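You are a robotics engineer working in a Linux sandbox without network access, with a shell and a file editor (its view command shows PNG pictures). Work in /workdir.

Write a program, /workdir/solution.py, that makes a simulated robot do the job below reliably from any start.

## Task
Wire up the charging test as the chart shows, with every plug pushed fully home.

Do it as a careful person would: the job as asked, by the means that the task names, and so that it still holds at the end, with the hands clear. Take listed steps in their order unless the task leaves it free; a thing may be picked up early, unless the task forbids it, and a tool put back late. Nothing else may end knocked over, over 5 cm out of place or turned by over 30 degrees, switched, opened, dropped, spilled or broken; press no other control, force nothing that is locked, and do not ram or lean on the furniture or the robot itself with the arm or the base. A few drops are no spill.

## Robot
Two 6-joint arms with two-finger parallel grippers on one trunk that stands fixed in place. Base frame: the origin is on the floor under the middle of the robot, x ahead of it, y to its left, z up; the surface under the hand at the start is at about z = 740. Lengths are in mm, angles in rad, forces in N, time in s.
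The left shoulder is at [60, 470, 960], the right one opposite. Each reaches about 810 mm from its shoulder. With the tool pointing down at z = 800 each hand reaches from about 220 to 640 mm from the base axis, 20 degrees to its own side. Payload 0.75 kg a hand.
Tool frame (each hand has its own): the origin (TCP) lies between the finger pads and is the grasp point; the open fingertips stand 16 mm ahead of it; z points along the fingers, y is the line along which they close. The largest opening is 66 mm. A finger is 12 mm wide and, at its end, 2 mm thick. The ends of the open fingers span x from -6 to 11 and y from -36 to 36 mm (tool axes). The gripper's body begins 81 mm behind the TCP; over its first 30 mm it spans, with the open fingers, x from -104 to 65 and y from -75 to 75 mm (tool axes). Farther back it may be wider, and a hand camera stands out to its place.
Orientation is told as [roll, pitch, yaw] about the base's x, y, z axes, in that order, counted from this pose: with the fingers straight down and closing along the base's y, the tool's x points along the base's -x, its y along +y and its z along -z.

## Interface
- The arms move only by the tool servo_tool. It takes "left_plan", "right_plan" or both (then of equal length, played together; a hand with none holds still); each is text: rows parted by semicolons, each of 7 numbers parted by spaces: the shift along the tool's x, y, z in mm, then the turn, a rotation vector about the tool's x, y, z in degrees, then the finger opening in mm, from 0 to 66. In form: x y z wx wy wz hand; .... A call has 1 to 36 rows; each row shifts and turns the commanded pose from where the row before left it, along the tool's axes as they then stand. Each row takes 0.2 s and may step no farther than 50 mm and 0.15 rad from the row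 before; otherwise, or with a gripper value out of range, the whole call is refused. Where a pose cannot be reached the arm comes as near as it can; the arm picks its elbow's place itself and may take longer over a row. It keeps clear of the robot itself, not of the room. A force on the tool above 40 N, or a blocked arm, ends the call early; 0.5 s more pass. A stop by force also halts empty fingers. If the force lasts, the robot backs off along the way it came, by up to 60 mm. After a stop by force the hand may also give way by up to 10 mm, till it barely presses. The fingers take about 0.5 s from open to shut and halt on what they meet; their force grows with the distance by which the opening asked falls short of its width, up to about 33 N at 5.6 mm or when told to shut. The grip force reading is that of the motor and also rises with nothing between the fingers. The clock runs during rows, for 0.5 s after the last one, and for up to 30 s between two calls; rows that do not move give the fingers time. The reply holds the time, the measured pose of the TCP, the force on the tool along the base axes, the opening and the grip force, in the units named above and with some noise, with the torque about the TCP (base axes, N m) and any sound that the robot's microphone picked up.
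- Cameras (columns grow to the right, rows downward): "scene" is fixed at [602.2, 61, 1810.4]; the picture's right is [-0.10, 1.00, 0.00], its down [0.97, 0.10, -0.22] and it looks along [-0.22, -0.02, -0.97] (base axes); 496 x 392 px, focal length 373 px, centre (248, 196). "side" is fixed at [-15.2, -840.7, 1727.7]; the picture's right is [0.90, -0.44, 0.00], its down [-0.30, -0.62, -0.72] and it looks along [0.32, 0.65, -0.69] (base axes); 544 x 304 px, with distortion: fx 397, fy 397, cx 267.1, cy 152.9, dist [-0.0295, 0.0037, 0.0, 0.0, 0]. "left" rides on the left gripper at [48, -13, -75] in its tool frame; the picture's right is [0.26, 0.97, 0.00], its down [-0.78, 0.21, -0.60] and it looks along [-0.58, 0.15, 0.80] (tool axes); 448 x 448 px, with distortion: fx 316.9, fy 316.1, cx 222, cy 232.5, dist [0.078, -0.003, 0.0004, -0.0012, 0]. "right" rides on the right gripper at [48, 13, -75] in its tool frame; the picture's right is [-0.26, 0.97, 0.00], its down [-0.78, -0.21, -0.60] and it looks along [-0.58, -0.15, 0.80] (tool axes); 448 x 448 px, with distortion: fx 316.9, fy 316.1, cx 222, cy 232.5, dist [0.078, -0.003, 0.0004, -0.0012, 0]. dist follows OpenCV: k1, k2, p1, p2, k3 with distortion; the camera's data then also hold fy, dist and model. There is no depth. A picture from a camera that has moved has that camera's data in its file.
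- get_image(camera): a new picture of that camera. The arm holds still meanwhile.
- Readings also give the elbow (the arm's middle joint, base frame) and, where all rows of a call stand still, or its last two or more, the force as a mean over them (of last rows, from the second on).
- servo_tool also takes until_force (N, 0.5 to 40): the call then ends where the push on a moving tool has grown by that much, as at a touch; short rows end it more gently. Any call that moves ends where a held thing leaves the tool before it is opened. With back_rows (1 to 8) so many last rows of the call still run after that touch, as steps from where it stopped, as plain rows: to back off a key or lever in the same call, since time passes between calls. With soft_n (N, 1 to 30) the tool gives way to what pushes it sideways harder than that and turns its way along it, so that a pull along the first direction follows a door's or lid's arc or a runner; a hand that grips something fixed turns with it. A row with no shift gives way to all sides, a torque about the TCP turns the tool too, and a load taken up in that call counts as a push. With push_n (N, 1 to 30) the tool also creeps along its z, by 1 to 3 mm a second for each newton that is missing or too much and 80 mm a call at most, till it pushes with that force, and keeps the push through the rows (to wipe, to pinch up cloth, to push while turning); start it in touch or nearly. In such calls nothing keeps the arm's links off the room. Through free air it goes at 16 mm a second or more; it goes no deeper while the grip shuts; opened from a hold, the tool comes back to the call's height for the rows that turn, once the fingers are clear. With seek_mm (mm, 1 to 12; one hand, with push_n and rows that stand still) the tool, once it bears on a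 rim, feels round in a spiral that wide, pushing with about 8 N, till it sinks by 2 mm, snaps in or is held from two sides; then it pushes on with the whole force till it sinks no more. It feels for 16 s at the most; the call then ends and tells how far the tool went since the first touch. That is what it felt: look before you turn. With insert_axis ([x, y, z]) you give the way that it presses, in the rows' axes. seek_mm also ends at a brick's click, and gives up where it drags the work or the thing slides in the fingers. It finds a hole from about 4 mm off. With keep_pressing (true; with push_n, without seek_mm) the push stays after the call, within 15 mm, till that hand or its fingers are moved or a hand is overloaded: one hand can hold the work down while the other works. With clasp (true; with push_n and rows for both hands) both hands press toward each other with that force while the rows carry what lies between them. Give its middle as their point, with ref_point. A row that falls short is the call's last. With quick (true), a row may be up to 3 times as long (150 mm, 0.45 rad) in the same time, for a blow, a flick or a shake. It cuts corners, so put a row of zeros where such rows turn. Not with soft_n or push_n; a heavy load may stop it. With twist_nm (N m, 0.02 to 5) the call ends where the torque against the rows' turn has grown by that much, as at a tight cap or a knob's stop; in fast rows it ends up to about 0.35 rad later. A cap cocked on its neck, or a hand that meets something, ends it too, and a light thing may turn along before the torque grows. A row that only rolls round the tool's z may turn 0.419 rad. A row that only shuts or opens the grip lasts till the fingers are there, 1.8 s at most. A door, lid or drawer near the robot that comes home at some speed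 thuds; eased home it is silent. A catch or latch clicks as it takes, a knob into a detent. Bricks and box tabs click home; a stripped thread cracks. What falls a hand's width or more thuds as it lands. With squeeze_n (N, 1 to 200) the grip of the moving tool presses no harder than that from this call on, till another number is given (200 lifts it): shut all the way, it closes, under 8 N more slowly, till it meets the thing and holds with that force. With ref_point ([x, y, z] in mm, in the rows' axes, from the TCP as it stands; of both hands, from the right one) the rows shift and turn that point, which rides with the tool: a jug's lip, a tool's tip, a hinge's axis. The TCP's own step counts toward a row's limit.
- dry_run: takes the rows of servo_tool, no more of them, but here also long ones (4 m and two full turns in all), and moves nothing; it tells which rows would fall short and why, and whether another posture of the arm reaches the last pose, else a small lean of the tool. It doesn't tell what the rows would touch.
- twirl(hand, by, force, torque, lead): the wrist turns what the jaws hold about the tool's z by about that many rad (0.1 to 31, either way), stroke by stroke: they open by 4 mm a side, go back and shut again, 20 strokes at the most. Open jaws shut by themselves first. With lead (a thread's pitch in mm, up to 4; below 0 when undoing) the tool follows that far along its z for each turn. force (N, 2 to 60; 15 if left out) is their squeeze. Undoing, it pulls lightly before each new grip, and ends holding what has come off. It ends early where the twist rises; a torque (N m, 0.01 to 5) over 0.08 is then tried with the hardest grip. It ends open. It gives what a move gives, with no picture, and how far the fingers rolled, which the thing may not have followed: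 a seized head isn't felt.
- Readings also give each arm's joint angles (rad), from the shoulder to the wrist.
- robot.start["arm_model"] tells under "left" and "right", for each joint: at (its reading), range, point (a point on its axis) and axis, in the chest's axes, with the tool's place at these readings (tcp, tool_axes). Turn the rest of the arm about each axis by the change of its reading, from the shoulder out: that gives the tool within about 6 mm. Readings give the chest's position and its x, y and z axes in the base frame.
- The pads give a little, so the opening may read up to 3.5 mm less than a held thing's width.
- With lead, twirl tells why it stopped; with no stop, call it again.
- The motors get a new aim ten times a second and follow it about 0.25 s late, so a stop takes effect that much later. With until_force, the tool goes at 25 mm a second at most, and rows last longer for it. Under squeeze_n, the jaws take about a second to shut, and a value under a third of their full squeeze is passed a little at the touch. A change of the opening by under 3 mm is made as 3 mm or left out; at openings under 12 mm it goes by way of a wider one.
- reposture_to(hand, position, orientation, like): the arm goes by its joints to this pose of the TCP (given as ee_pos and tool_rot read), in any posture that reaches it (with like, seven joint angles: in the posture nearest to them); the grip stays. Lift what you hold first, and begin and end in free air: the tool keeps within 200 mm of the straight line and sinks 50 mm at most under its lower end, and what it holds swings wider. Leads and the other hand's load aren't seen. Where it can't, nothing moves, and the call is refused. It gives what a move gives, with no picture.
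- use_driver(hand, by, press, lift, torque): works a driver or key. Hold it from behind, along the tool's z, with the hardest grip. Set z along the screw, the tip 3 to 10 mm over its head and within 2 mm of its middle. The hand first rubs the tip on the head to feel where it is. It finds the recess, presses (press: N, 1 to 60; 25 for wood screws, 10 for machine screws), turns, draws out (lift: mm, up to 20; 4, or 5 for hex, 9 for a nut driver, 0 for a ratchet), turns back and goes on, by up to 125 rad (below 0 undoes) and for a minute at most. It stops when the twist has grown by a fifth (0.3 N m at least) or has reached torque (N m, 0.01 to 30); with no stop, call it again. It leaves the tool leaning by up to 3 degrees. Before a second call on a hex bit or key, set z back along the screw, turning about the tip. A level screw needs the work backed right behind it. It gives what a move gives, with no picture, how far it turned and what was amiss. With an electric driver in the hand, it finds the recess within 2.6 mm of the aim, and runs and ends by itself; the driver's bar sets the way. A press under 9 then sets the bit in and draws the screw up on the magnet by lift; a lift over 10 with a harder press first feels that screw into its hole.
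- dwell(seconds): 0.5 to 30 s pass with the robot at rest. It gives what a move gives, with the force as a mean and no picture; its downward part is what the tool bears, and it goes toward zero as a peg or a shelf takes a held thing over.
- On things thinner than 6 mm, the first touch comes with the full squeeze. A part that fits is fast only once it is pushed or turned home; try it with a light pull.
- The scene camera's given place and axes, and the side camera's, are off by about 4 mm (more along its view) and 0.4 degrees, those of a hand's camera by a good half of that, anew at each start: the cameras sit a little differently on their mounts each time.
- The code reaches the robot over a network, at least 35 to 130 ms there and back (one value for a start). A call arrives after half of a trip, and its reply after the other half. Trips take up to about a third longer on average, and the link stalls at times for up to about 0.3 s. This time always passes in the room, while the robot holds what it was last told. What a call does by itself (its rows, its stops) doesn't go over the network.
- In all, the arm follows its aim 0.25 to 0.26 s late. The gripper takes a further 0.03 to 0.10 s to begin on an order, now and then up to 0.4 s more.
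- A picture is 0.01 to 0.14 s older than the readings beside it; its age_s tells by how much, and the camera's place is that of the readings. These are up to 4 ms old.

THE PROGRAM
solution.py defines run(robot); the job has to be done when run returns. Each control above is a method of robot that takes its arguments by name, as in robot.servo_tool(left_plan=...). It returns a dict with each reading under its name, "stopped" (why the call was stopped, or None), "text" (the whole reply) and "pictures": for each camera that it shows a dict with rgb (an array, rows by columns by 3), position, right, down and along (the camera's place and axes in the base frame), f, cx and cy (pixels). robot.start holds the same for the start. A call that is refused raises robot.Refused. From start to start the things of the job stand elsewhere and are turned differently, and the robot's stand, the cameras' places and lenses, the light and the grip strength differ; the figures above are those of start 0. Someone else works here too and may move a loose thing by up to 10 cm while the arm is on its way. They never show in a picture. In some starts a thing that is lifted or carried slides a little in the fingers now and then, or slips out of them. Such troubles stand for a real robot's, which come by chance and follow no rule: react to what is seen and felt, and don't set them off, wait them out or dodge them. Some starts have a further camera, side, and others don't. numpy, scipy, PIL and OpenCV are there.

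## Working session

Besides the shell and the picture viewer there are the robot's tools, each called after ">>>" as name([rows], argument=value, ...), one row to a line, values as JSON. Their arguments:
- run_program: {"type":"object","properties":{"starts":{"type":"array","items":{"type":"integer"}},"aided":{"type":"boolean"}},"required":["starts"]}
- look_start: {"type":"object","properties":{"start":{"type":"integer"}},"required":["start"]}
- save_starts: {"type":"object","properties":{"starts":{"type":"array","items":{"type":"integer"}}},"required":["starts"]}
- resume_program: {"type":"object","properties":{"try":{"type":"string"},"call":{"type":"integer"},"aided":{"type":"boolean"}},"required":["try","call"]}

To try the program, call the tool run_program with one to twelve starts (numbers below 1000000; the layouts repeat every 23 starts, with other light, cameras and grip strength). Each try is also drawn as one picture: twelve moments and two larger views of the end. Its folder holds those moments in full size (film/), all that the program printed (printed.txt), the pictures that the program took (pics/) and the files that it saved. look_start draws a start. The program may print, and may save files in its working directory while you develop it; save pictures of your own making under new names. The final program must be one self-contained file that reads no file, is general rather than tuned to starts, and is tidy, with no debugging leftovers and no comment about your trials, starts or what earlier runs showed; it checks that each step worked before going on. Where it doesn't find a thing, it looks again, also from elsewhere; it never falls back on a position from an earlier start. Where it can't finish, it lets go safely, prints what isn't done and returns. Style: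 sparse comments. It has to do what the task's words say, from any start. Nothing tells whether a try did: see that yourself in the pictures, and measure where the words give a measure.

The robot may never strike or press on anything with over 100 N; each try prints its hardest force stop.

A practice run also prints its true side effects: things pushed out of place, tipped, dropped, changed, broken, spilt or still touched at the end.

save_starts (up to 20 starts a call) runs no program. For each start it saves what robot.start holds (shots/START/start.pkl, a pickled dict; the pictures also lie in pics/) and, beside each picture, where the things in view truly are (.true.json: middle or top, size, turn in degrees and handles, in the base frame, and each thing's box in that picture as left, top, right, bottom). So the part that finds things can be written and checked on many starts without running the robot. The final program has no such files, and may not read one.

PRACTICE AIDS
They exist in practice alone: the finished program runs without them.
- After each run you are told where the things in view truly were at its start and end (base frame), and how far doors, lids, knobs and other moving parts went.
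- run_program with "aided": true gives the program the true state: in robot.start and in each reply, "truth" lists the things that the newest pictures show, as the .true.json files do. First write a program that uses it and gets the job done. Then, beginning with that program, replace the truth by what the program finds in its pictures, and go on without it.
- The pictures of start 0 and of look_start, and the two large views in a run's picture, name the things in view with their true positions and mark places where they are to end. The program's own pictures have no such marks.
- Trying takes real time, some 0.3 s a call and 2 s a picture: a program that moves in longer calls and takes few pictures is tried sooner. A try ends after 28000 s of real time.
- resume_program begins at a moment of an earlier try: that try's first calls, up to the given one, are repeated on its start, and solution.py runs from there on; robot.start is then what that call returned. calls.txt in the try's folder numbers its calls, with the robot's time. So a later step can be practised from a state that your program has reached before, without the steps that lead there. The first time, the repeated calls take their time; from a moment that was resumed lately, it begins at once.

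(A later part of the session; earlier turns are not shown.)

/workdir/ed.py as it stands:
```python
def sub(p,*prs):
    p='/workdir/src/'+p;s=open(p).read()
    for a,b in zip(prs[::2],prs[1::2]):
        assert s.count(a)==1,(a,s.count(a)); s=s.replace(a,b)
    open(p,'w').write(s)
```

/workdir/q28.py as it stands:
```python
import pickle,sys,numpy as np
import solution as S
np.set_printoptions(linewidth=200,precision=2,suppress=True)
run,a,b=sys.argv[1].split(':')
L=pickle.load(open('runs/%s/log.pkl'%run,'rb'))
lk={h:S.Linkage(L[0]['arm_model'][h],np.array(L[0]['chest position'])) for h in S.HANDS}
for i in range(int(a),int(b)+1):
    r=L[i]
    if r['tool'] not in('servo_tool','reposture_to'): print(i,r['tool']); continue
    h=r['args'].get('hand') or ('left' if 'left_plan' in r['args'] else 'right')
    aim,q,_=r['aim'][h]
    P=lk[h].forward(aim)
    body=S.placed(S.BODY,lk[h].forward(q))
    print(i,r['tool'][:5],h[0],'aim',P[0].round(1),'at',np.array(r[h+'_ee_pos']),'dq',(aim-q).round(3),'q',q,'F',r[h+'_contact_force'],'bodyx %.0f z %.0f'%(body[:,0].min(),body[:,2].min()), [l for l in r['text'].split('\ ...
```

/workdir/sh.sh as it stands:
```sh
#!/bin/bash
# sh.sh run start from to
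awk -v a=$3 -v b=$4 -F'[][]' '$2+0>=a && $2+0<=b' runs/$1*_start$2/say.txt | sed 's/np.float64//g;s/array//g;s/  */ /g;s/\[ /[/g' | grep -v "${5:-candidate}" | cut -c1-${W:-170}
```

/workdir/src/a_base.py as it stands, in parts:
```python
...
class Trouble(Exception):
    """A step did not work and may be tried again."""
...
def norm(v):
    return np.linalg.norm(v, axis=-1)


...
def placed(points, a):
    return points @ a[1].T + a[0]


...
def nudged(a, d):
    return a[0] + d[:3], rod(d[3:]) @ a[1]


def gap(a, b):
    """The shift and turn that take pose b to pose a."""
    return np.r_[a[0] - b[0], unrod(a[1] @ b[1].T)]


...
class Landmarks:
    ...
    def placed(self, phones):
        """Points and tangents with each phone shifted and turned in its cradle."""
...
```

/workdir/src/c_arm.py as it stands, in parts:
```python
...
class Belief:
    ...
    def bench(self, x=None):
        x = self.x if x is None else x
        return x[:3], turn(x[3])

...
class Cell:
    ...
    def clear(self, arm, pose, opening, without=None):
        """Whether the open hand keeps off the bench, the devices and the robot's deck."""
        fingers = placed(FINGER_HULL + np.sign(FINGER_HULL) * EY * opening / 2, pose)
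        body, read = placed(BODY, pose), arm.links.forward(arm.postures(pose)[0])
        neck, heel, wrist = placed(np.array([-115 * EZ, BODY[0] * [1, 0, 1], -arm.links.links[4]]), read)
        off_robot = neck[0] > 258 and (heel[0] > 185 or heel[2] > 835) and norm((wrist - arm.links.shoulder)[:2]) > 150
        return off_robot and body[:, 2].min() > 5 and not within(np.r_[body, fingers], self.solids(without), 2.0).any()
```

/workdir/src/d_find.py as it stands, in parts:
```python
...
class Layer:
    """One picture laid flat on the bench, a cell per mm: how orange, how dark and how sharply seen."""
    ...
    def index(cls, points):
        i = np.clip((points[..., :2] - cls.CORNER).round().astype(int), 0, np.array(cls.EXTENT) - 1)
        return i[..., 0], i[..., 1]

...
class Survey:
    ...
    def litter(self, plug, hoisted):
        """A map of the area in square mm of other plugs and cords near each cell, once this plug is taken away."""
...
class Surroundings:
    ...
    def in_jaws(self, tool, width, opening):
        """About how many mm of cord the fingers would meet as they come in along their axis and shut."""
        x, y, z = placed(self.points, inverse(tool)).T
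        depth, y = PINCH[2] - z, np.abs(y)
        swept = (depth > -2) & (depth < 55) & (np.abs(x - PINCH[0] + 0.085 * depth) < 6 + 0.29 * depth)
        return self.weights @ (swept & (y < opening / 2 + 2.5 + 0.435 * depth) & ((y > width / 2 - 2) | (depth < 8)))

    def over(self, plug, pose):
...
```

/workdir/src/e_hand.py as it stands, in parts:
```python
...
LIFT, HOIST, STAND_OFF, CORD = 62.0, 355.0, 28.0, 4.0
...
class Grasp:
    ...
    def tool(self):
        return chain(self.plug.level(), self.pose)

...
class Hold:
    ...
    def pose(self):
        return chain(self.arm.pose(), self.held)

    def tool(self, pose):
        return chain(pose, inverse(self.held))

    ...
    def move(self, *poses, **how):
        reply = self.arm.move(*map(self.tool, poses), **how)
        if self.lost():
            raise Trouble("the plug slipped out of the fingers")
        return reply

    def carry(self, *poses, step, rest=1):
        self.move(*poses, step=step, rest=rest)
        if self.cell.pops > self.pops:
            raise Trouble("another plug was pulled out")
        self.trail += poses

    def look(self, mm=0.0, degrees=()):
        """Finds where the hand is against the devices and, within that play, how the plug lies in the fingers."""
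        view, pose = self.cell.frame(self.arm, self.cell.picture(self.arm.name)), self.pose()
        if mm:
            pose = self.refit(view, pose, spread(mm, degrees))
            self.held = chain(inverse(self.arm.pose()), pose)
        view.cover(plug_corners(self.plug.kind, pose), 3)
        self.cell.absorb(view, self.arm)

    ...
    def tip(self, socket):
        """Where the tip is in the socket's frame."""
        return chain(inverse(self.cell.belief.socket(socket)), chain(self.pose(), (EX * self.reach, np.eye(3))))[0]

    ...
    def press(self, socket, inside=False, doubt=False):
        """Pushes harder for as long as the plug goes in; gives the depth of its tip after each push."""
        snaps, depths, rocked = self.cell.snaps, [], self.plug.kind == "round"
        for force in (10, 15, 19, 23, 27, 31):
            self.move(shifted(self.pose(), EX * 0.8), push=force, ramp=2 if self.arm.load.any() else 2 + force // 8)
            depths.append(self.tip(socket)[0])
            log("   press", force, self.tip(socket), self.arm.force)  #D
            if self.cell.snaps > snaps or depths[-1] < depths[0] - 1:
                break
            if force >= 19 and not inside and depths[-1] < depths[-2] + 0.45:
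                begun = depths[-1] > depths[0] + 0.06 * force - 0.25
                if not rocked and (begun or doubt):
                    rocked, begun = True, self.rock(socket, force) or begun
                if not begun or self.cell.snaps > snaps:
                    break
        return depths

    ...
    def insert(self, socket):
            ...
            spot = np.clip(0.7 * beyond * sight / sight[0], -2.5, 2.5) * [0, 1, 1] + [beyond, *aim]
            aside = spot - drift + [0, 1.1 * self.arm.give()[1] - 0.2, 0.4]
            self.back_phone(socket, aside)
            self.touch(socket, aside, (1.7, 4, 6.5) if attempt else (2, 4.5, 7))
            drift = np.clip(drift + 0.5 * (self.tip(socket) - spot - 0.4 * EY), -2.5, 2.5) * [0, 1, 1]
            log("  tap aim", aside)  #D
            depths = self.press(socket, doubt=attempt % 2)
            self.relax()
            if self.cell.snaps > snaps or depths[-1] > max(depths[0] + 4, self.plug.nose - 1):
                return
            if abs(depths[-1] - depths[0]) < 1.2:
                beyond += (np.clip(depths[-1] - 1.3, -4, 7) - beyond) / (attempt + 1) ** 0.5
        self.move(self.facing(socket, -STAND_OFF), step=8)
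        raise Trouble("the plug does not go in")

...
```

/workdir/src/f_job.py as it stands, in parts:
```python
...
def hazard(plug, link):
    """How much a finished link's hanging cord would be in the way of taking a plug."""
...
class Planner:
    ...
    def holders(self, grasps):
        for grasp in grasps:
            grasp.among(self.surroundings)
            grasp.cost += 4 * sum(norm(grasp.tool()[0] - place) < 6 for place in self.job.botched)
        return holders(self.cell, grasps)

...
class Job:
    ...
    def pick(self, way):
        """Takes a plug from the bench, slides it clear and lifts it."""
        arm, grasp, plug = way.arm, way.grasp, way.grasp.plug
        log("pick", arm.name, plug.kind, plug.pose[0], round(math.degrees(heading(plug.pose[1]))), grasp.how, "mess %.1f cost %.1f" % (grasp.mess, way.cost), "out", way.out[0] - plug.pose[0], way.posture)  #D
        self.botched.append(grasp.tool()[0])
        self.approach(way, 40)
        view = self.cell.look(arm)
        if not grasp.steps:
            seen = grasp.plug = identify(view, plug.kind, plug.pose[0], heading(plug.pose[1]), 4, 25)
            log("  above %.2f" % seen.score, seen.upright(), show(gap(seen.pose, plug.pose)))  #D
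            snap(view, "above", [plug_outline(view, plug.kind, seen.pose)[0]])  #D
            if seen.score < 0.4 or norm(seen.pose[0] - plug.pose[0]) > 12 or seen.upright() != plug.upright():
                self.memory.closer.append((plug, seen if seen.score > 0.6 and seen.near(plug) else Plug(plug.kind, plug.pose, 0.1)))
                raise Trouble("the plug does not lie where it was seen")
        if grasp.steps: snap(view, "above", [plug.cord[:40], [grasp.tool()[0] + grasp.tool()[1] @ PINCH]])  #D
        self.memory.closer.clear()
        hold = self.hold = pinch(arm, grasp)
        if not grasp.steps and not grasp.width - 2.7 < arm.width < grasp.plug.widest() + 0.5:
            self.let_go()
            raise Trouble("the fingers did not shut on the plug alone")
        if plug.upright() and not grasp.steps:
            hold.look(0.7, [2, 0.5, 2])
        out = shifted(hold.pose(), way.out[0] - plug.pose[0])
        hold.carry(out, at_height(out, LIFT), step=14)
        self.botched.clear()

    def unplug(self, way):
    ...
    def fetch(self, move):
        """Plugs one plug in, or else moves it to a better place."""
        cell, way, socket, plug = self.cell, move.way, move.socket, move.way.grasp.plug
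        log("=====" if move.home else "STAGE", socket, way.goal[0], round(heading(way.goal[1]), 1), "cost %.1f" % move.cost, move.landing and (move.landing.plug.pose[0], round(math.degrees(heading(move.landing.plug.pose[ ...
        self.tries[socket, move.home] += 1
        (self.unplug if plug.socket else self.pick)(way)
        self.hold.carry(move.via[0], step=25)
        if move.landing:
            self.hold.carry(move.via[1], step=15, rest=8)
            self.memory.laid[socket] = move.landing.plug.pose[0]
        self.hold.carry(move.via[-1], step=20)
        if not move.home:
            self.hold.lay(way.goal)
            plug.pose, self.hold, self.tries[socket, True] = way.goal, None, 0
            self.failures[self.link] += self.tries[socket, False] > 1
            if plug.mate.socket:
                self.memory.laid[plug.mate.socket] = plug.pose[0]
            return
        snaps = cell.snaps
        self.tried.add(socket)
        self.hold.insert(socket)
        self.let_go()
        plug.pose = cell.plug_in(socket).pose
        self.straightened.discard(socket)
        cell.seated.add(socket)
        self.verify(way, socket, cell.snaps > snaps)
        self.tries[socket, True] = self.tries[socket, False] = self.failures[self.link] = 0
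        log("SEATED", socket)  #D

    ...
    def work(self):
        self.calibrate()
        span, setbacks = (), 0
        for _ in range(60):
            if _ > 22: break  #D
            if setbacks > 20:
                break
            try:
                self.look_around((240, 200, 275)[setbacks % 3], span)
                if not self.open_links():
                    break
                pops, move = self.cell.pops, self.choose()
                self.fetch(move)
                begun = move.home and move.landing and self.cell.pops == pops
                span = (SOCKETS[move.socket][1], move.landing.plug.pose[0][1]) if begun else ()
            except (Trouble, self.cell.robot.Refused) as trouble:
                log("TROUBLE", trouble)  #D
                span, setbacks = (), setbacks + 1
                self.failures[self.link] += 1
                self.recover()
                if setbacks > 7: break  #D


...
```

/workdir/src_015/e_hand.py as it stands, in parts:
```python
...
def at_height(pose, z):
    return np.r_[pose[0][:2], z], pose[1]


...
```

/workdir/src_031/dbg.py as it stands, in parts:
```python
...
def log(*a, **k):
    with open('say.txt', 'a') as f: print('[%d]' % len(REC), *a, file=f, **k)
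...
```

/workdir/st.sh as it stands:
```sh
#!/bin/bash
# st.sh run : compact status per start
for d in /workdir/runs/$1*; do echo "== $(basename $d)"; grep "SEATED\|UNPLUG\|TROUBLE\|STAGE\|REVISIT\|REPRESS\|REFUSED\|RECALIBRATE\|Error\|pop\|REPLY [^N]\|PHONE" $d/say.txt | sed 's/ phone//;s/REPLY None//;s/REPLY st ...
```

```bash
cd /workdir && ./st.sh 031_start34; W=200 ./sh.sh 031 34 205 240; python3 q28.py 031_start34:218:230 | cut -c1-250
```

```text
== 031_start34
[67] +HUB IN [107] +SUPPLY OUT [132] STOP [163] +METER OUT [195] +YELLOW [228]  ['heard: pop, pop'] [228] TROUBLE another plug was pulled out [252] REVISIT HUB IN [255] TROUBLE the plug is not in HUB IN [274] REVISIT SUPPLY OUT [277] TROUBLE the plug is not in SUPPLY OUT [334] STOP [345] STOP [359] +HUB 3 [396] +METER IN [443] +HUB 1 [489] +GREEN [545] +RED [578] +HUB 2 [597] STAGE [645] TROUBLE the fingers did not shut on the plug alone [674] TROUBLE the fingers did not shut on the plug alone [708] TROUBLE the fingers did not shut on the plug alone [737] TROUBLE the fingers did not shut on the plug alone [785] +HUB IN [793] TROUBLE no plug was found that can be taken 
taps 17
[214] gap HUB IN 1.00 0.95 out -0.2 skew 1 [0.08 0.03]
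[214] gap METER OUT 0.79 0.90 out 0.6 skew 0 [-0.09 0.09]
[214] gap SUPPLY OUT 0.98 0.88 out -0.4 skew 1 [-0.02 0.04]
[214] gap YELLOW phone 0.98 0.81 out -0.4 skew 1 [0.1 0.04]
[214] lead (([-92., 177.]), 7, 0.98) (([-81., 73.]), 4, 0.98) cost -2 margin 77
[214] lead (([-89., 231.]), 34, 0.98) (([-29., 146.]), 33, 0.99) cost -3 margin 78
[214] lead (([-167., 51.]), 35, 0.75) (([-107., -34.]), 33, 0.91) cost 14 margin 61
[214] plan [(1.4, 51, 'HUB 3'), (2.3, 176, 'HUB 3'), (3.0, 230, 'HUB 3'), (4.4, 176, 'HUB 1')]
[214] option direct HUB 3 [-166.81 51.49 4.19] 4.6
[214] option direct METER IN [-106.92 -33.51 3.87] 3.2
[214] option direct HUB 3 [-92.38 176.76 4.06] 3.2
[214] option direct METER IN [-80.54 72.87 3.72] 3.2
[214] option direct HUB 3 [-89.5 230.53 4.13] 3.2
[214] option direct METER IN [-28.74 146.27 3.78] 3.2
[214] ===== METER IN [-19.5 -197.8 36. ] 0.0 cost 3.2 (([-211.5, -171.8, 4.5]), 92) [([-111.81, 51.49, 355. ]), ([-165.5, -157.8, 355. ]), ([-50.5, -197.8, 40. ])]
[214] pick right narrow [-106.92 -33.51 3.87] 33 (40, 0, -2, 7, 0) mess 0.2 cost 2.0 out [-27.26 -6.4 2. ] [1.03 0.26 2.07 -1.1 0.33 1.43]
[217] above 0.92 True [1.39 1.19 -0.03 -0.56 -0.54 0.3 ]
[224] at miss 1.7 share 0.89 [-0.37 -0.01 0.72 0.17 -0.11 0.41] [0.94 -0.01 1.27 -0.02 -0.39 -0.08] [-2. -1.9 3.6]
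[225] width 11.8 13.0
[226] hand 0.75 [-0.17 0.08 0.4 -0.03 -0.25 -0.16] w 11.8
[226] rolled 0.84 [-0.14 -0.02 0.11 1.31 -1.13 -0.06]
[228] REPLY None ['heard: pop, pop']
[228] TROUBLE another plug was pulled out
[233] stations 1707 [('left', ([-100, 160, 200])), ('right', ([-100, -320, 200])), ('left', ([-220, 320, 200])), ('right', ([-100, -160, 200])), ('left', ([-220, 80, 200])), ('right', ([-220, -320, 20
218 servo r aim [372.8 -80.9 777.9] at [367.4 -89.1 768.2] dq [ 0.   -0.01 -0.03  0.04  0.   -0.04] q [ 1.    0.58  2.03 -2.09  0.3   2.42] F [-3.0, -3.0, 3.7] bodyx 224 z 786 
219 servo r aim [368.6 -78.2 777.2] at [366.7 -86.4 768. ] dq [ 0.01 -0.01 -0.02  0.03  0.   -0.03] q [ 1.    0.59  2.02 -2.03  0.3   2.37] F [-1.6, -1.8, 2.3] bodyx 224 z 787 
220 servo r aim [370.7 -73.5 790. ] at [366.7 -85.7 770.1] dq [ 0.01 -0.03 -0.02  0.01 -0.   -0.01] q [ 1.01  0.58  2.02 -2.01  0.3   2.36] F [0.3, -1.3, -3.7] bodyx 224 z 788 
221 servo r aim [379.  -75.  770.3] at [372.3 -80.2 762. ] dq [-0.01 -0.01 -0.02 -0.01 -0.    0.  ] q [ 1.    0.62  1.98 -2.02  0.29  2.36] F [-3.9, -3.0, 4.0] bodyx 229 z 780 
222 servo r aim [380.  -75.1 768.3] at [373.3 -79.7 760.5] dq [-0.01 -0.01 -0.02  0.01  0.   -0.  ] q [ 1.    0.62  1.98 -2.06  0.3   2.38] F [-2.4, -3.6, 6.1] bodyx 230 z 778 
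223 servo r aim [379.1 -74.8 767.1] at [373.6 -79.6 760.5] dq [-0.01 -0.01 -0.02  0.01 -0.01 -0.01] q [ 1.    0.63  1.98 -2.06  0.3   2.39] F [-2.0, -1.9, 3.6] bodyx 230 z 778 
224 get_image
225 servo r aim [379.1 -74.8 767.1] at [373.6 -79.2 760.5] dq [-0.   -0.01 -0.01 -0.    0.    0.  ] q [ 1.    0.63  1.98 -2.05  0.3   2.38] F [-1.6, -1.5, 1.5] bodyx 231 z 778 
226 get_image
227 servo r aim [346.7 -82.  832.6] at [345.3 -88.3 819.2] dq [ 0.   -0.02 -0.01  0.01 -0.01 -0.02] q [ 1.05  0.42  2.08 -1.63  0.3   1.99] F [4.4, 4.8, -5.4] bodyx 202 z 837 
228 servo r aim [ 362.4    3.9 1123.3] at [ 362.7    0.7 1109.2] dq [ 0.    0.01 -0.06 -0.    0.01 -0.01] q [ 1.22  0.57  0.72 -0.66  1.56  1.14] F [-4.7, -11.4, -6.4] bodyx 240 z 1128 ['heard: pop, pop']
229 servo r aim [365.   14.7 825.5] at [363.6  10.4 820.1] dq [ 0.   -0.   -0.01 -0.01  0.    0.  ] q [ 1.22  0.78  1.36 -0.89  0.91  1.75] F [1.1, 0.5, 1.5] bodyx 240 z 836 
230 servo r aim [367.7   6.5 771.1] at [363.1   5.5 766.3] dq [-0.   -0.   -0.01 -0.01  0.01  0.  ] q [ 1.22  0.88  1.37 -0.96  0.84  1.85] F [-0.6, 2.7, 2.9] bodyx 240 z 784 
```

```bash
cd /workdir && cat > q43.py <<'EOF'
import glob,re,numpy as np
num=lambda s:np.array([float(x) for x in re.findall(r'-?\d+\.?\d*(?:e-?\d+)?',s)])
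ok=[];bad=[]
for d in sorted(glob.glob('runs/029*')+glob.glob('runs/03[01]*')):
    cur=None
    for l in open(d+'/say.txt'):
        if 'tap aim' in l:
            if cur and cur['t']: (ok if cur['snap'] else bad).append(cur)
            cur=dict(d=d[5:],i=l.split()[0],t=[],snap=False,aim=num(l.split('aim')[1]))
        elif cur and re.match(r'\[\d+\] +press',l): cur['t'].append(num(l.split('press')[1])[:4])
        elif cur and 'snap' in l and 'REPLY' in l: cur['snap']=True
        elif cur and ('SEATED' in l or 'REPRESS' in l or 'TROUBLE' in l):
            if cur['t']: (ok if cur['snap'] else bad).append(cur)
            cur=None
for name,S in (('ok',ok),('bad',bad)):
    m=np.array([np.linalg.norm(np.array(c['t'])[:,2:]-np.array(c['t'])[0,2:],axis=1).max() for c in S]);a=np.array([np.linalg.norm(np.array(c['t'])[:,2:],axis=1).max() for c in S])
    print(name,len(S),np.percentile(m,[50,90,99,100]).round(1),np.percentile(a,[50,90,99,100]).round(1))
    for k in np.argsort(-m)[:5]: print('  ',S[k]['d'],S[k]['i'],np.array(S[k]['t']).round(1).tolist())
EOF
python3 q43.py
```

```text
ok 245 [0.7 2.3 3.8 4.3] [1.2 2.6 4.3 4.9]
   029_start4 [297] [[10.0, 3.5, -0.3, 0.2], [15.0, 4.6, -0.0, 1.0], [19.0, 5.8, 0.4, 1.7], [23.0, 9.4, 0.5, 4.4]]
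   031_start42 [244] [[10.0, 5.2, -0.7, 0.7], [15.0, 5.8, -0.9, 0.6], [19.0, 7.7, -0.2, 2.0], [23.0, 10.9, -0.7, 4.6]]
   029_start5 [97] [[10.0, 2.4, 0.1, 1.1], [15.0, 4.3, 0.0, 2.6], [19.0, 5.2, 0.3, 2.8], [23.0, 8.3, 0.4, 4.9]]
   030_start12 [175] [[10.0, 2.7, -3.7, -1.5], [15.0, 5.0, -0.5, -0.6], [19.0, 8.0, -0.2, -0.6], [23.0, 12.2, -0.1, -0.5]]
   029_start10 [229] [[10.0, 2.9, -0.8, 0.4], [15.0, 3.8, -0.8, 0.9], [19.0, 5.2, -0.3, 1.9], [23.0, 8.6, -0.4, 4.0]]
bad 69 [0.4 1.3 5.  7.5] [ 3.1  5.4  9.1 12.8]
   031_start31 [144] [[10.0, 6.4, -1.3, -5.3], [15.0, 6.9, -1.5, -6.5], [19.0, 8.0, -1.4, -8.3], [23.0, 10.9, -1.2, -10.6], [27.0, 12.8, -0.6, -12.5], [31.0, 13.7, -0.6, -12.8]]
   031_start34 [341] [[10.0, 2.0, -2.3, -1.2], [15.0, 2.0, -3.0, -1.7], [19.0, 2.6, -3.4, -3.2], [23.0, 2.4, -3.9, -4.7]]
   031_start31 [312] [[10.0, 15.1, -0.2, -4.9], [15.0, 15.9, -0.9, -7.1], [19.0, 16.6, -1.1, -7.0], [23.0, 16.7, -1.4, -7.2], [27.0, 16.8, -0.8, -6.9], [31.0, 17.0, -0.8, -7.2]]
   030_start39 [281] [[10.0, 3.9, 0.1, 0.7], [15.0, 5.1, 0.2, 0.4], [19.0, 5.6, 0.2, 0.5], [23.0, 5.9, 0.1, 0.4], [27.0, 11.9, 0.0, 2.4], [31.0, 11.9, -0.5, 2.8]]
   029_start5 [144] [[10.0, 2.2, -2.3, 1.0], [15.0, 2.1, -1.8, 1.0], [19.0, 2.8, -0.4, 0.6], [23.0, 6.6, -0.5, 1.3]]
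```

```bash
cd /workdir && python3 - <<'EOF'
from ed import sub
sub('e_hand.py',
'''        """Pushes harder for as long as the plug goes in; gives the depth of its tip after each push."""
        snaps, depths, rocked = self.cell.snaps, [], self.plug.kind == "round"
''','''        """Pushes harder for as long as the plug goes in; gives the depth of its tip after each push, or none if it skids off."""
        snaps, depths, rocked, first = self.cell.snaps, [], self.plug.kind == "round", self.tip(socket)
''',
'''            if self.cell.snaps > snaps or depths[-1] < depths[0] - 1:
                break
''','''            if self.cell.snaps > snaps or depths[-1] < depths[0] - 1:
                break
            if norm((self.tip(socket) - first)[1:]) > 5.5:
                return []
''',
'''            if self.cell.snaps > snaps or depths[-1] > max(depths[0] + 4, self.plug.nose - 1):
                return
            if abs(depths[-1] - depths[0]) < 1.2:
''','''            if self.cell.snaps > snaps or depths and depths[-1] > max(depths[0] + 4, self.plug.nose - 1):
                return
            if depths and abs(depths[-1] - depths[0]) < 1.2:
''',
'''    def look(self, mm=0.0, degrees=()):
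''','''    def lift(self, pose):
        """Goes up bit by bit, so that a lead that is caught under another is felt before it pulls anything out."""
        start = self.pose()
        count = math.ceil(norm(pose[0] - start[0]) / 18) * bool(self.cell.seated)
        for i in range(1, count):
            step = nudged(start, gap(pose, start) * i / count)
            if step[0][2] < 240:
                self.move(step, step=25, learn=False)
                if self.arm.force[2] < -12:
                    log("CAUGHT", step[0], self.arm.force)  #D
                    raise Trouble("the lead is caught")
        self.carry(pose, step=25)

    def look(self, mm=0.0, degrees=()):
''')
sub('d_find.py',
'''        return self.weights @ (swept & (y < opening / 2 + 2.5 + 0.435 * depth) & ((y > width / 2 - 2) | (depth < 8)))
''','''        between = (y < width / 2 - 2) & (depth >= 8)
        return self.weights @ ((swept & (y < opening / 2 + 2.5 + 0.435 * depth)) * (1 + 1.5 * between))
''')
sub('f_job.py',
'''            grasp.cost += 4 * sum(norm(grasp.tool()[0] - place) < 6 for place in self.job.botched)
''','''            for place, style in self.job.botched:
                distance = norm(grasp.tool()[0] - place)
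                grasp.cost += (distance < 25) * (2 + 3 * (style == grasp.style) + 2 * (distance < 6))
''',
'''        self.botched.append(grasp.tool()[0])
''','''        self.botched.append((grasp.tool()[0], grasp.style))
''',
'''        hold.carry(out, at_height(out, LIFT), step=14)
        self.botched.clear()
''','''        hold.carry(out, at_height(out, LIFT), step=14)
''',
'''        self.hold.carry(move.via[0], step=25)
''','''        self.hold.lift(move.via[0])
''',
'''        self.hold.carry(move.via[-1], step=20)
''','''        self.hold.carry(move.via[-1], step=20)
        self.botched.clear()
''')
EOF
./mk.sh a_ b_ c_ d_ e_ f_; F=0 python3 q6.py 031_start59:187:342:541 031_start34:214 2>&1 | grep -v "option\|plan\|gap" | cut -c1-260
```

```text
031_start59 187 ['HUB IN', 'METER OUT', 'SUPPLY OUT', 'YELLOW phone']
    PICK HUB 1 True 6.4 left wide [-41.11 396.6    4.13] (40, 0, -2, 7, 0) mess 0.0 cost 0.0 out [0. 0. 0.] goal [-21.  80.  36.] 0.0 (array([-132.,    3.,    4.]), -44) [array([-89., 293., 378.]), array([-91., -20., 378.]), array([-52.,  80.,  40.])]
    time 4.9
031_start59 342 ['HUB 3', 'HUB IN', 'METER IN', 'METER OUT', 'SUPPLY OUT', 'YELLOW phone']
    PICK HUB 1 True 2.6 left wide [-43.15 397.44   4.15] (40, 0, -2, 7, 0) mess 0.0 cost 0.0 out [0. 0. 0.] goal [-21.  80.  36.] 0.0 (array([-132.,    3.,    4.]), -44) [array([-89., 293., 378.]), array([-91., -20., 378.]), array([-52.,  80.,  40.])]
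    time 4.1
031_start59 541 ['GREEN phone', 'HUB 1', 'HUB 3', 'HUB IN', 'METER IN', 'METER OUT', 'SUPPLY OUT', 'YELLOW phone']
    PICK HUB 2 True 5.9 left wide [-126.15  261.45    4.37] (24, 0, 4, 7, 0) mess 0.0 cost 2.5 out [0. 0. 0.] goal [-21.  40.  36.] 0.0 (array([-132. ,  -11.5,    4. ]), -44) [array([-93., 139., 378.]), array([-95., -48., 378.]), array([-52.,  40.,  40.])]
    time 3.0
031_start34 214 ['HUB IN', 'METER OUT', 'SUPPLY OUT', 'YELLOW phone']
    PICK HUB 1 True 4.5 left wide [-92.38 176.76   4.06] (40, 0, -2, 7, 0) mess 0.0 cost 0.0 out [0. 0. 0.] goal [-21.  80.  36.] 0.0 (array([-186.  ,  -26.75,    4.  ]), -69) [array([-93.,  55., 378.]), array([-155.,  -73.,  378.]), array([-52.,  80.,  40.])]
    time 6.0
```

```bash
cd /workdir && python3 - <<'EOF'
from ed import sub
sub('e_hand.py',
'''                self.move(step, step=25, learn=False)
''','''                self.carry(step, step=25, rest=0)
''')
sub('f_job.py',
'''        return 0.025 * self.litter[Layer.index(place)] + 5 * max((hazard(plug, link) for link in self.finished), default=0) + \\
            3 * sum(math.exp(-(norm(place - spoilt) / 30) ** 2) for spoilt in self.job.spoilt) + 99 * (x < -235 or not -470 < y < 400)
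''','''        things = 0.025 * self.litter[Layer.index(place)] + 5 * max((hazard(plug, link) for link in self.finished), default=0)
        edges = 3 * (placed(place, self.cell.belief.bench())[0] < 265) + 99 * (x < -235 or not -470 < y < 400)
        return things + edges + 3 * sum(math.exp(-(norm(place - spoilt) / 30) ** 2) for spoilt in self.job.spoilt)
''',
'''                if setbacks > 7: break  #D
''','''                if setbacks > 11: break  #D
''',
'''            if _ > 22: break  #D
''','''            if _ > 28: break  #D
''')
EOF
./mk.sh a_ b_ c_ d_ e_ f_; (python3 q30.py wide 2>&1 | tail -8 | cut -c1-200) & (python3 q30.py narrow 2>&1 | tail -8| cut -c1-200); wait; cat q30.py | head -40
```

```text
031_start26 315  | ab 0.73>0.73 x0.0 z-0.0 p-0 | at 0.65>0.65 x0.0 z-0.0 p-0 | ha 0.83>0.83 x0.0 z-0.0 p-0 | ha 0.78>0.78 x0.0 z-0.0 p-0 | ha 0.88>0.88 x0.0 z-0.0 p-0
031_start59 605  | ab 0.00>0.00 x-0.0 z-0.0 p-0
above 107 [[0.75 0.95 0.99]
 [0.75 0.95 0.99]]
at 99 [[0.78 0.86 0.95]
 [0.78 0.86 0.95]]
hand 289 [[0.84 0.95 1.  ]
 [0.84 0.95 1.  ]]
031_start59 266  | ab 0.71>0.71 x-0.0 z-0.0 p-0 | at 0.65>0.65 x-0.0 z-0.0 p-0 | ha 0.41>0.41 x-0.0 z-0.0 p0
031_start59 370  | ab 0.00>0.00 x-0.0 z0.0 p-0
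above 108 [[0.8  0.93 0.99]
 [0.8  0.93 0.99]]
at 100 [[0.73 0.84 0.91]
 [0.73 0.84 0.91]]
hand 289 [[0.85 0.95 1.  ]
 [0.85 0.95 1.  ]]
# replay of close-up fits, old and new
from rep import *
import sol_old as O,sys,types
for M in (S,O): M.log=lambda *a,**k:None; M.snap=lambda *a,**k:None
def mk(M,p):
    v=M.View(p['pic']);v.pose=p['pose'];v.free=np.unpackbits(p['free']).reshape(448,448).copy();return v
def chainfit(M,o):
    res=[];plug=M.Plug(o['kind'],(o['pos'],M.turn(o['yaw'])));n=0;hold=None
    for p in o['pics']:
        v=mk(M,p)
        if p['w']=='above':
            plug=M.identify(v,plug.kind,plug.pose[0],o['yaw'],4,25);res.append((p,v,plug.pose,plug.score))
        elif p['w']=='at':
            g=M.Grasp(plug,*o['how'][:4]);held=M.inverse(g.pose);R=np.kron(np.eye(2),plug.level()[1])
            doubt=R@np.diag(M.spread([1.2,1.2,.7],[1,.5,2])**2)@R.T
            pose,_,share=M.fit_plug(v,plug.kind,plug.pose,doubt,(7,4,3,2,2));res.append((p,v,pose,share))
            place,R=M.chain(M.inverse(p['tool']),(pose[0],M.turn(M.heading(pose[1]))))
            held=place*[1,0,1],M.rod(M.EY*M.unrod(R@held[1].T)[1])@held[1]
            arm=types.SimpleNamespace(cell=types.SimpleNamespace(pops=0),width=0);hold=M.Hold(arm,g,held)
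        elif hold:
            play=M.spread(*([(.7,[2,.5,2]),(.5,[1,2,1])][n] if n<2 else (.5,[1,2,1]) if plug.kind=='round' else (.3,[.5,1.5,.5])));n+=1
            try: pose=hold.refit(v,M.chain(p['tool'],hold.held),play)
            except M.Trouble: pose=M.chain(p['tool'],hold.held)
            hold.held=M.chain(M.inverse(p['tool']),pose)
            sh=M.fit_plug(v,plug.kind,pose,np.eye(6)*1e-6,(2,))[2]
            res.append((p,v,pose,sh))
    return res
def crop(v,kind,pose,txt):
    im=draw(v,[S.plug_outline(v,kind,pose)[0]],2,250);im=((im/255.)**.6*255).astype(np.uint8);im=cv2.resize(im,(195,195),interpolation=cv2.INTER_AREA)
    cv2.putText(im,txt,(2,12),0,.4,(0,0,255),1);return im
if __name__=='__main__':
    D=pickle.load(open('ds_%s.pkl'%sys.argv[1],'rb'));ims=[];st=[]
    for o in D:
        if o['how'][4]: continue
        a,b=chainfit(O,o),chainfit(S,o);s='';big=False
        for (p,v,pa,sa),(_,_,pb,sb) in list(zip(a,b))[:5]:
            d=S.chain(S.inverse(pa),pb);ang=np.degrees(S.unrod(d[1]));odd=S.norm(d[0])>1.5 or abs(ang[1])>3 or sb<.7
            s+=' | %s %.2f>%.2f x%.1f z%.1f p%.0f'%(p['w'][:2],sa,sb,d[0][0],d[0][2],ang[1]);big|=odd
            st.append((p['w'],sa,sb))
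            if odd and len(ims)<48: ims.append(crop(v,o['kind'],pb,'%s %d %.2f'%(o['run'].replace('_start',':'),p['i'],sb)))
```

>>> run_program(starts=[933,954,974,1003,1017,1029,1051,1077])

```text
start 933: the program ran to its end; ended at 749 s after 531 calls; force stops 0; side effects: none; picture: runs/034_start933/film.png
truly, at the start (base frame, mm): charging lead middle [306.0, 300.0, 742.0]; wide plug middle [398.0, 346.0, 744.0], turned -94.0 degrees; narrow plug middle [391.0, 242.0, 744.0], turned -94.0 degrees; charging lead middle [228.0, 157.0, 742.0]; wide plug middle [316.0, 211.0, 744.0], turned -89.0 degrees; narrow plug middle [318.0, 107.0, 744.0], turned -89.0 degrees; charging lead middle [273.0, -55.0, 742.0]; wide plug middle [370.0, -19.0, 744.0], turned -101.0 degrees; narrow plug middle [351.0, -122.0, 744.0], turned -101.0 degrees; charging lead middle [256.0, -455.0, 742.0]; wide plug middle [309.0, -366.0, 744.0], turned -62.0 degrees; narrow plug middle [359.0, -458.0, 744.0], turned -62.0 degrees; power lead middle [269.0, -207.0, 742.0]; round plug middle [368.0, -177.0, 745.0], turned -103.0 degrees; round plug middle [345.0, -278.0, 745.0], turned -103.0 degrees; cased phone middle [511.0, 113.0, 776.0], turned -90.0 degrees
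truly, at the end (base frame, mm): charging lead middle [357.0, 92.0, 760.0]; wide plug middle [426.0, 31.0, 776.0], turned -91.0 degrees; narrow plug middle [427.0, 113.0, 776.0], turned -90.0 degrees; charging lead middle [360.0, 98.0, 767.0]; wide plug middle [426.0, -10.0, 776.0], turned -90.0 degrees; narrow plug middle [427.0, 205.0, 776.0], turned -90.0 degrees; charging lead middle [352.0, -149.0, 764.0]; wide plug middle [426.0, -50.0, 776.0], turned -89.0 degrees; narrow plug middle [427.0, -248.0, 776.0], turned -90.0 degrees; charging lead middle [340.0, -329.0, 759.0]; wide plug middle [427.0, -288.0, 776.0], turned -90.0 degrees; narrow plug middle [427.0, -368.0, 776.0], turned -90.0 degrees; power lead middle [339.0, -131.0, 757.0]; round plug middle [427.0, -90.0, 776.0], turned -90.0 degrees; round plug middle [427.0, -170.0, 776.0], turned -90.0 degrees; speaker cover middle [418.0, 550.0, 754.0], turned -90.0 degrees

start 954: the program ran to its end; ended at 895 s after 642 calls; force stops 0; side effects: none; picture: runs/034_start954/film.png
truly, at the start (base frame, mm): charging lead middle [358.0, 90.0, 742.0]; wide plug middle [401.0, 183.0, 744.0], turned -55.0 degrees; narrow plug middle [460.0, 98.0, 744.0], turned -55.0 degrees; charging lead middle [315.0, 70.0, 743.0]; wide plug middle [399.0, 127.0, 744.0], turned -84.0 degrees; narrow plug middle [409.0, 24.0, 744.0], turned -84.0 degrees; charging lead middle [280.0, -89.0, 742.0]; wide plug middle [323.0, 4.0, 744.0], turned -56.0 degrees; narrow plug middle [382.0, -82.0, 744.0], turned -56.0 degrees; charging lead middle [260.0, -344.0, 742.0]; wide plug middle [362.0, -331.0, 744.0], turned -113.0 degrees; narrow plug middle [321.0, -426.0, 744.0], turned -113.0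 degrees; power lead middle [319.0, -211.0, 742.0]; round plug middle [419.0, -183.0, 745.0], turned -105.0 degrees; round plug middle [393.0, -284.0, 745.0], turned -105.0 degrees; cased phone middle [561.0, 113.0, 776.0], turned -90.0 degrees
truly, at the end (base frame, mm): charging lead middle [414.0, 102.0, 757.0]; wide plug middle [476.0, -10.0, 776.0], turned -90.0 degrees; narrow plug middle [477.0, 205.0, 776.0], turned -90.0 degrees; charging lead middle [394.0, 77.0, 785.0]; wide plug middle [476.0, 30.0, 777.0], turned -90.0 degrees; narrow plug middle [477.0, 114.0, 776.0], turned -90.0 degrees; charging lead middle [402.0, -150.0, 764.0]; wide plug middle [476.0, -51.0, 776.0], turned -89.0 degrees; narrow plug middle [477.0, -248.0, 776.0], turned -90.0 degrees; charging lead middle [389.0, -327.0, 769.0]; wide plug middle [476.0, -288.0, 776.0], turned -90.0 degrees; narrow plug middle [477.0, -368.0, 776.0], turned -90.0 degrees; power lead middle [389.0, -131.0, 757.0]; round plug middle [477.0, -90.0, 776.0], turned -89.0 degrees; round plug middle [477.0, -170.0, 776.0], turned -89.0 degrees; speaker cover middle [468.0, 550.0, 754.0], turned -90.0 degrees

start 974: the program ran to its end; ended at 783 s after 552 calls; force stops 0; side effects: none; picture: runs/034_start974/film.png
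truly, at the start (base frame, mm): charging lead middle [247.0, 330.0, 742.0]; wide plug middle [339.0, 377.0, 744.0], turned -93.0 degrees; narrow plug middle [333.0, 273.0, 744.0], turned -93.0 degrees; charging lead middle [384.0, 407.0, 742.0]; wide plug middle [469.0, 384.0, 744.0], turned -125.0 degrees; narrow plug middle [409.0, 299.0, 744.0], turned -125.0 degrees; charging lead middle [240.0, 63.0, 742.0]; wide plug middle [285.0, 156.0, 744.0], turned -57.0 degrees; narrow plug middle [342.0, 69.0, 744.0], turned -57.0 degrees; charging lead middle [361.0, -287.0, 742.0]; wide plug middle [453.0, -240.0, 744.0], turned -94.0 degrees; narrow plug middle [446.0, -344.0, 744.0], turned -94.0 degrees; power lead middle [285.0, -78.0, 742.0]; round plug middle [373.0, -23.0, 745.0], turned -88.0 degrees; round plug middle [376.0, -127.0, 745.0], turned -88.0 degrees; cased phone middle [561.0, 355.0, 776.0], turned -90.0 degrees
truly, at the end (base frame, mm): charging lead middle [406.0, 205.0, 760.0]; wide plug middle [476.0, 181.0, 776.0], turned -92.0 degrees; narrow plug middle [477.0, 264.0, 776.0], turned -90.0 degrees; charging lead middle [403.0, 8.0, 769.0]; wide plug middle [476.0, 100.0, 776.0], turned -90.0 degrees; narrow plug middle [477.0, -98.0, 776.0], turned -90.0 degrees; charging lead middle [413.0, 246.0, 763.0]; wide plug middle [476.0, 141.0, 776.0], turned -90.0 degrees; narrow plug middle [476.0, 355.0, 776.0], turned -90.0 degrees; charging lead middle [390.0, -178.0, 758.0]; wide plug middle [477.0, -138.0, 776.0], turned -90.0 degrees; narrow plug middle [477.0, -218.0, 776.0], turned -90.0 degrees; power lead middle [389.0, 20.0, 759.0]; round plug middle [476.0, 61.0, 776.0], turned -91.0 degrees; round plug middle [477.0, -20.0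, 776.0], turned -89.0 degrees; blue return box left inner wall middle [373.0, -603.0, 741.0], turned to 0.0 degrees (shut 90.0, open 0.0)
truly, parts that move: blue return box left inner wall turns from 90 (shut) to 0 (open) degrees: 0 at the start, 0 to 0 on the way, 0 at the end

start 1003: the program ran to its end; ended at 804 s after 544 calls; force stops 0; side effects: none; picture: runs/034_start1003/film.png
truly, at the start (base frame, mm): charging lead middle [273.0, 286.0, 743.0]; wide plug middle [369.0, 323.0, 744.0], turned -100.0 degrees; narrow plug middle [351.0, 220.0, 744.0], turned -100.0 degrees; charging lead middle [321.0, 217.0, 742.0]; wide plug middle [422.0, 237.0, 744.0], turned -109.0 degrees; narrow plug middle [388.0, 139.0, 744.0], turned -109.0 degrees; charging lead middle [312.0, 3.0, 742.0]; wide plug middle [390.0, 62.0, 744.0], turned -78.0 degrees; narrow plug middle [412.0, -39.0, 744.0], turned -78.0 degrees; charging lead middle [309.0, -233.0, 742.0]; wide plug middle [402.0, -191.0, 744.0], turned -96.0 degrees; narrow plug middle [393.0, -291.0, 744.0], turned -95.0 degrees; power lead middle [277.0, -118.0, 742.0]; round plug middle [342.0, -51.0, 745.0], turned -75.0 degrees; round plug middle [378.0, -121.0, 745.0], turned -64.0 degrees; cased phone middle [541.0, -268.0, 776.0], turned -90.0 degrees
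truly, at the end (base frame, mm): charging lead middle [411.0, 197.0, 764.0]; wide plug middle [476.0, 91.0, 776.0], turned -91.0 degrees; narrow plug middle [476.0, 305.0, 776.0], turned -90.0 degrees; charging lead middle [404.0, 183.0, 759.0]; wide plug middle [476.0, 130.0, 776.0], turned -90.0 degrees; narrow plug middle [477.0, 213.0, 776.0], turned -90.0 degrees; charging lead middle [402.0, -43.0, 765.0]; wide plug middle [476.0, 50.0, 776.0], turned -90.0 degrees; charging lead middle [390.0, -228.0, 758.0]; wide plug middle [476.0, -188.0, 776.0], turned -90.0 degrees; narrow plug middle [477.0, -268.0, 776.0], turned -90.0 degrees; power lead middle [389.0, -31.0, 758.0]; round plug middle [477.0, 10.0, 776.0], turned -90.0 degrees; round plug middle [477.0, -70.0, 776.0], turned -90.0 degrees; blue return box left inner wall middle [373.0, -653.0, 741.0], turned to 0.0 degrees (shut 90.0, open 0.0); cased phone middle [561.0, -268.0, 776.0], turned -90.0 degrees
truly, parts that move: blue return box left inner wall turns from 90 (shut) to 0 (open) degrees: 0 at the start, 0 to 0 on the way, 0 at the end

start 1017: the program ran to its end; ended at 739 s after 495 calls; force stops 0; side effects: none; picture: runs/034_start1017/film.png
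truly, at the start (base frame, mm): charging lead middle [377.0, 403.0, 742.0]; wide plug middle [479.0, 414.0, 744.0], turned -115.0 degrees; narrow plug middle [436.0, 320.0, 744.0], turned -115.0 degrees; charging lead middle [342.0, 177.0, 742.0]; wide plug middle [421.0, 244.0, 744.0], turned -80.0 degrees; narrow plug middle [439.0, 142.0, 744.0], turned -80.0 degrees; charging lead middle [322.0, 142.0, 743.0]; wide plug middle [418.0, 182.0, 744.0], turned -100.0 degrees; narrow plug middle [401.0, 77.0, 744.0], turned -96.0 degrees; charging lead middle [277.0, -171.0, 743.0]; wide plug middle [372.0, -129.0, 744.0], turned -96.0 degrees; narrow plug middle [360.0, -232.0, 744.0], turned -97.0 degrees; power lead middle [320.0, -109.0, 742.0]; round plug middle [414.0, -66.0, 745.0], turned -96.0 degrees; round plug middle [403.0, -170.0, 745.0], turned -96.0 degrees; cased phone middle [561.0, 213.0, 776.0], turned -90.0 degrees
truly, at the end (base frame, mm): charging lead middle [409.0, 199.0, 766.0]; wide plug middle [476.0, 90.0, 776.0], turned -90.0 degrees; narrow plug middle [477.0, 304.0, 776.0], turned -90.0 degrees; charging lead middle [404.0, 185.0, 759.0]; wide plug middle [476.0, 130.0, 776.0], turned -90.0 degrees; narrow plug middle [477.0, 213.0, 776.0], turned -89.0 degrees; charging lead middle [401.0, -49.0, 766.0]; wide plug middle [476.0, 50.0, 776.0], turned -89.0 degrees; narrow plug middle [477.0, -148.0, 776.0], turned -90.0 degrees; charging lead middle [390.0, -229.0, 758.0]; wide plug middle [476.0, -188.0, 776.0], turned -90.0 degrees; narrow plug middle [477.0, -269.0, 776.0], turned -90.0 degrees; power lead middle [389.0, -31.0, 757.0]; round plug middle [477.0, 10.0, 776.0], turned -89.0 degrees; round plug middle [477.0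, -70.0, 776.0], turned -89.0 degrees; blue return box left inner wall middle [373.0, -653.0, 741.0], turned to 0.0 degrees (shut 90.0, open 0.0)
truly, parts that move: blue return box left inner wall turns from 90 (shut) to 0 (open) degrees: 0 at the start, 0 to 0 on the way, 0 at the end

start 1029: the program ran to its end; ended at 707 s after 518 calls; force stops 0; side effects: none; picture: runs/034_start1029/film.png
truly, at the start (base frame, mm): charging lead middle [387.0, 312.0, 742.0]; wide plug middle [482.0, 352.0, 744.0], turned -97.0 degrees; narrow plug middle [469.0, 249.0, 744.0], turned -97.0 degrees; charging lead middle [377.0, 134.0, 742.0]; wide plug middle [465.0, 187.0, 744.0], turned -90.0 degrees; narrow plug middle [466.0, 83.0, 744.0], turned -90.0 degrees; charging lead middle [259.0, -33.0, 743.0]; wide plug middle [353.0, 11.0, 744.0], turned -95.0 degrees; narrow plug middle [341.0, -96.0, 745.0], turned -97.0 degrees; charging lead middle [255.0, -294.0, 742.0]; wide plug middle [342.0, -239.0, 744.0], turned -89.0 degrees; narrow plug middle [345.0, -343.0, 744.0], turned -89.0 degrees; power lead middle [320.0, -100.0, 742.0]; round plug middle [417.0, -62.0, 745.0], turned -99.0 degrees; round plug middle [401.0, -165.0, 745.0], turned -99.0 degrees; cased phone middle [561.0, -368.0, 776.0], turned -90.0 degrees
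truly, at the end (base frame, mm): charging lead middle [411.0, 97.0, 765.0]; wide plug middle [476.0, -9.0, 776.0], turned -91.0 degrees; narrow plug middle [477.0, 205.0, 776.0], turned -89.0 degrees; charging lead middle [407.0, 92.0, 759.0]; wide plug middle [476.0, 31.0, 776.0], turned -91.0 degrees; narrow plug middle [477.0, 114.0, 776.0], turned -90.0 degrees; charging lead middle [402.0, -149.0, 764.0]; wide plug middle [476.0, -50.0, 775.0], turned -89.0 degrees; narrow plug middle [477.0, -248.0, 776.0], turned -90.0 degrees; charging lead middle [390.0, -328.0, 758.0]; wide plug middle [477.0, -288.0, 776.0], turned -90.0 degrees; narrow plug middle [477.0, -368.0, 776.0], turned -90.0 degrees; power lead middle [389.0, -130.0, 757.0]; round plug middle [476.0, -90.0, 776.0], turned -88.0 degrees; round plug middle [477.0, -170.0, 776.0], turned -90.0 degrees; speaker cover middle [468.0, 550.0, 754.0], turned -90.0 degrees

start 1051: the program ran to its end; ended at 806 s after 537 calls; force stops 0; side effects: none; picture: runs/034_start1051/film.png
truly, at the start (base frame, mm): charging lead middle [290.0, 214.0, 742.0]; wide plug middle [391.0, 236.0, 744.0], turned -108.0 degrees; narrow plug middle [358.0, 137.0, 744.0], turned -108.0 degrees; charging lead middle [283.0, 93.0, 743.0]; wide plug middle [334.0, 183.0, 745.0], turned -61.0 degrees; narrow plug middle [385.0, 92.0, 744.0], turned -61.0 degrees; charging lead middle [350.0, 27.0, 742.0]; wide plug middle [445.0, 84.0, 744.0], turned -99.0 degrees; narrow plug middle [430.0, -19.0, 744.0], turned -99.0 degrees; charging lead middle [306.0, -312.0, 742.0]; wide plug middle [400.0, -271.0, 744.0], turned -97.0 degrees; narrow plug middle [387.0, -375.0, 744.0], turned -97.0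 degrees; power lead middle [261.0, -123.0, 742.0]; round plug middle [325.0, -41.0, 745.0], turned -68.0 degrees; round plug middle [363.0, -138.0, 745.0], turned -68.0 degrees; cased phone middle [561.0, 163.0, 776.0], turned -90.0 degrees
truly, at the end (base frame, mm): charging lead middle [405.0, 108.0, 759.0]; wide plug middle [476.0, 81.0, 776.0], turned -90.0 degrees; narrow plug middle [477.0, 163.0, 776.0], turned -90.0 degrees; charging lead middle [408.0, 152.0, 768.0]; wide plug middle [476.0, 41.0, 776.0], turned -91.0 degrees; narrow plug middle [477.0, 255.0, 776.0], turned -90.0 degrees; charging lead middle [402.0, -106.0, 765.0]; wide plug middle [476.0, 0.0, 776.0], turned -89.0 degrees; narrow plug middle [477.0, -198.0, 776.0], turned -90.0 degrees; charging lead middle [390.0, -278.0, 758.0]; wide plug middle [477.0, -238.0, 776.0], turned -90.0 degrees; narrow plug middle [477.0, -318.0, 776.0], turned -90.0 degrees; power lead middle [389.0, -79.0, 757.0]; round plug middle [477.0, -40.0, 776.0], turned -89.0 degrees; round plug middle [477.0, -120.0, 776.0], turned -90.0 degrees; speaker cover middle [468.0, 600.0, 754.0], turned -90.0 degrees

start 1077: the program ran to its end; ended at 749 s after 521 calls; force stops 0; side effects: none; picture: runs/034_start1077/film.png
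truly, at the start (base frame, mm): charging lead middle [312.0, 218.0, 742.0]; wide plug middle [413.0, 237.0, 744.0], turned -111.0 degrees; narrow plug middle [377.0, 139.0, 744.0], turned -110.0 degrees; charging lead middle [365.0, 31.0, 742.0]; wide plug middle [423.0, 82.0, 744.0], turned -62.0 degrees; narrow plug middle [472.0, -10.0, 744.0], turned -62.0 degrees; charging lead middle [269.0, -32.0, 741.0]; wide plug middle [350.0, 33.0, 745.0], turned -81.0 degrees; narrow plug middle [364.0, -70.0, 744.0], turned -82.0 degrees; charging lead middle [315.0, -443.0, 742.0]; wide plug middle [372.0, -357.0, 744.0], turned -65.0 degrees; narrow plug middle [417.0, -451.0, 744.0], turned -65.0 degrees; power lead middle [347.0, -175.0, 742.0]; round plug middle [443.0, -136.0, 745.0], turned -98.0 degrees; round plug middle [428.0, -239.0, 745.0], turned -98.0 degrees; cased phone middle [611.0, 63.0, 776.0], turned -90.0 degrees
truly, at the end (base frame, mm): charging lead middle [463.0, 43.0, 762.0]; wide plug middle [525.0, -60.0, 776.0], turned -89.0 degrees; narrow plug middle [527.0, 155.0, 776.0], turned -90.0 degrees; charging lead middle [463.0, 24.0, 763.0]; wide plug middle [526.0, -20.0, 776.0], turned -91.0 degrees; narrow plug middle [526.0, 63.0, 776.0], turned -90.0 degrees; charging lead middle [452.0, -201.0, 764.0]; wide plug middle [526.0, -101.0, 776.0], turned -88.0 degrees; narrow plug middle [527.0, -298.0, 776.0], turned -90.0 degrees; charging lead middle [439.0, -380.0, 759.0]; wide plug middle [526.0, -338.0, 776.0], turned -89.0 degrees; narrow plug middle [527.0, -418.0, 776.0], turned -90.0 degrees; power lead middle [439.0, -180.0, 757.0]; round plug middle [526.0, -140.0, 776.0], turned -89.0 degrees; round plug middle [527.0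, -220.0, 776.0], turned -90.0 degrees; speaker cover middle [518.0, 500.0, 754.0], turned -90.0 degrees
```

```bash
cd /workdir; ./st.sh 034; grep -c "CAUGHT\|RESYNC" runs/034*/say.txt; cat runs/034*/printed.txt; cp -r src src_034; ls runs/034_start1003 | head -5
```

```text
== 034_start1003
[13] PHONE 3 [66] +METER OUT [118] +YELLOW [174] +SUPPLY OUT [224] +HUB IN [289] +HUB 3 [332] +METER IN [389] +HUB 1 [431] +GREEN [488] +RED [527] +HUB 2 
taps 13
== 034_start1017
[63] +METER OUT [99] +YELLOW [154] +HUB IN [195] +SUPPLY OUT [249] +HUB 3 [281] +METER IN [336] +HUB 1 [379] +GREEN [438] +HUB 2 [478] +RED 
taps 10
== 034_start1029
[65] +METER OUT [103] +YELLOW [160] +HUB IN [196] +SUPPLY OUT [257] +HUB 3 [292] +METER IN [355] +HUB 1 [408] +GREEN [465] +RED [500] +HUB 2 
taps 12
== 034_start1051
[69] +METER OUT [107] +YELLOW [164] +HUB IN [203] +SUPPLY OUT [262] +HUB 3 [302] +METER IN [369] +GREEN [407] +HUB 1 [474] +HUB 2 [519] +RED 
taps 12
== 034_start1077
[66] +HUB IN [101] +SUPPLY OUT [157] +METER IN [196] +HUB 3 [255] +YELLOW [291] +METER OUT [352] +HUB 1 [359] REVISIT HUB IN [405] +GREEN [459] +RED [495] STOP [500] STOP [503] +HUB 2 
taps 11
== 034_start933
[63] +HUB IN [99] +SUPPLY OUT [153] +YELLOW [191] +METER OUT [256] +HUB 1 [293] +GREEN [346] +HUB 3 [351] STAGE [420] +METER IN [470] +HUB 2 [515] +RED 
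taps 12
== 034_start954
[67] +HUB IN [104] +SUPPLY OUT [157] +METER OUT [161] REVISIT METER OUT [280] TROUBLE the plug does not go in [334] +YELLOW [392] +HUB 3 [430] +METER IN [485] +HUB 1 [522] +GREEN [581] +HUB 2 [622] +RED 
taps 22
== 034_start974
[3] RECALIBRATE left [22] RECALIBRATE right [41] RECALIBRATE right [60] PHONE 3 [111] +HUB IN [148] +SUPPLY OUT [201] PHONE 3 [201] +METER OUT [242] +YELLOW [294] STOP [297] +HUB 3 [304] REVISIT HUB 3 [339] +METER IN [354] REVISIT HUB 3 [356] REPRESS HUB 3 0 [409] +GREEN [447] +HUB 1 [501] +RED [534] +HUB 2 
taps 10
runs/034_start1003/say.txt:0
runs/034_start1017/say.txt:0
runs/034_start1029/say.txt:0
runs/034_start1051/say.txt:0
runs/034_start1077/say.txt:0
runs/034_start933/say.txt:0
runs/034_start954/say.txt:0
runs/034_start974/say.txt:0
calls.txt
film
film.png
log.pkl
pics
```

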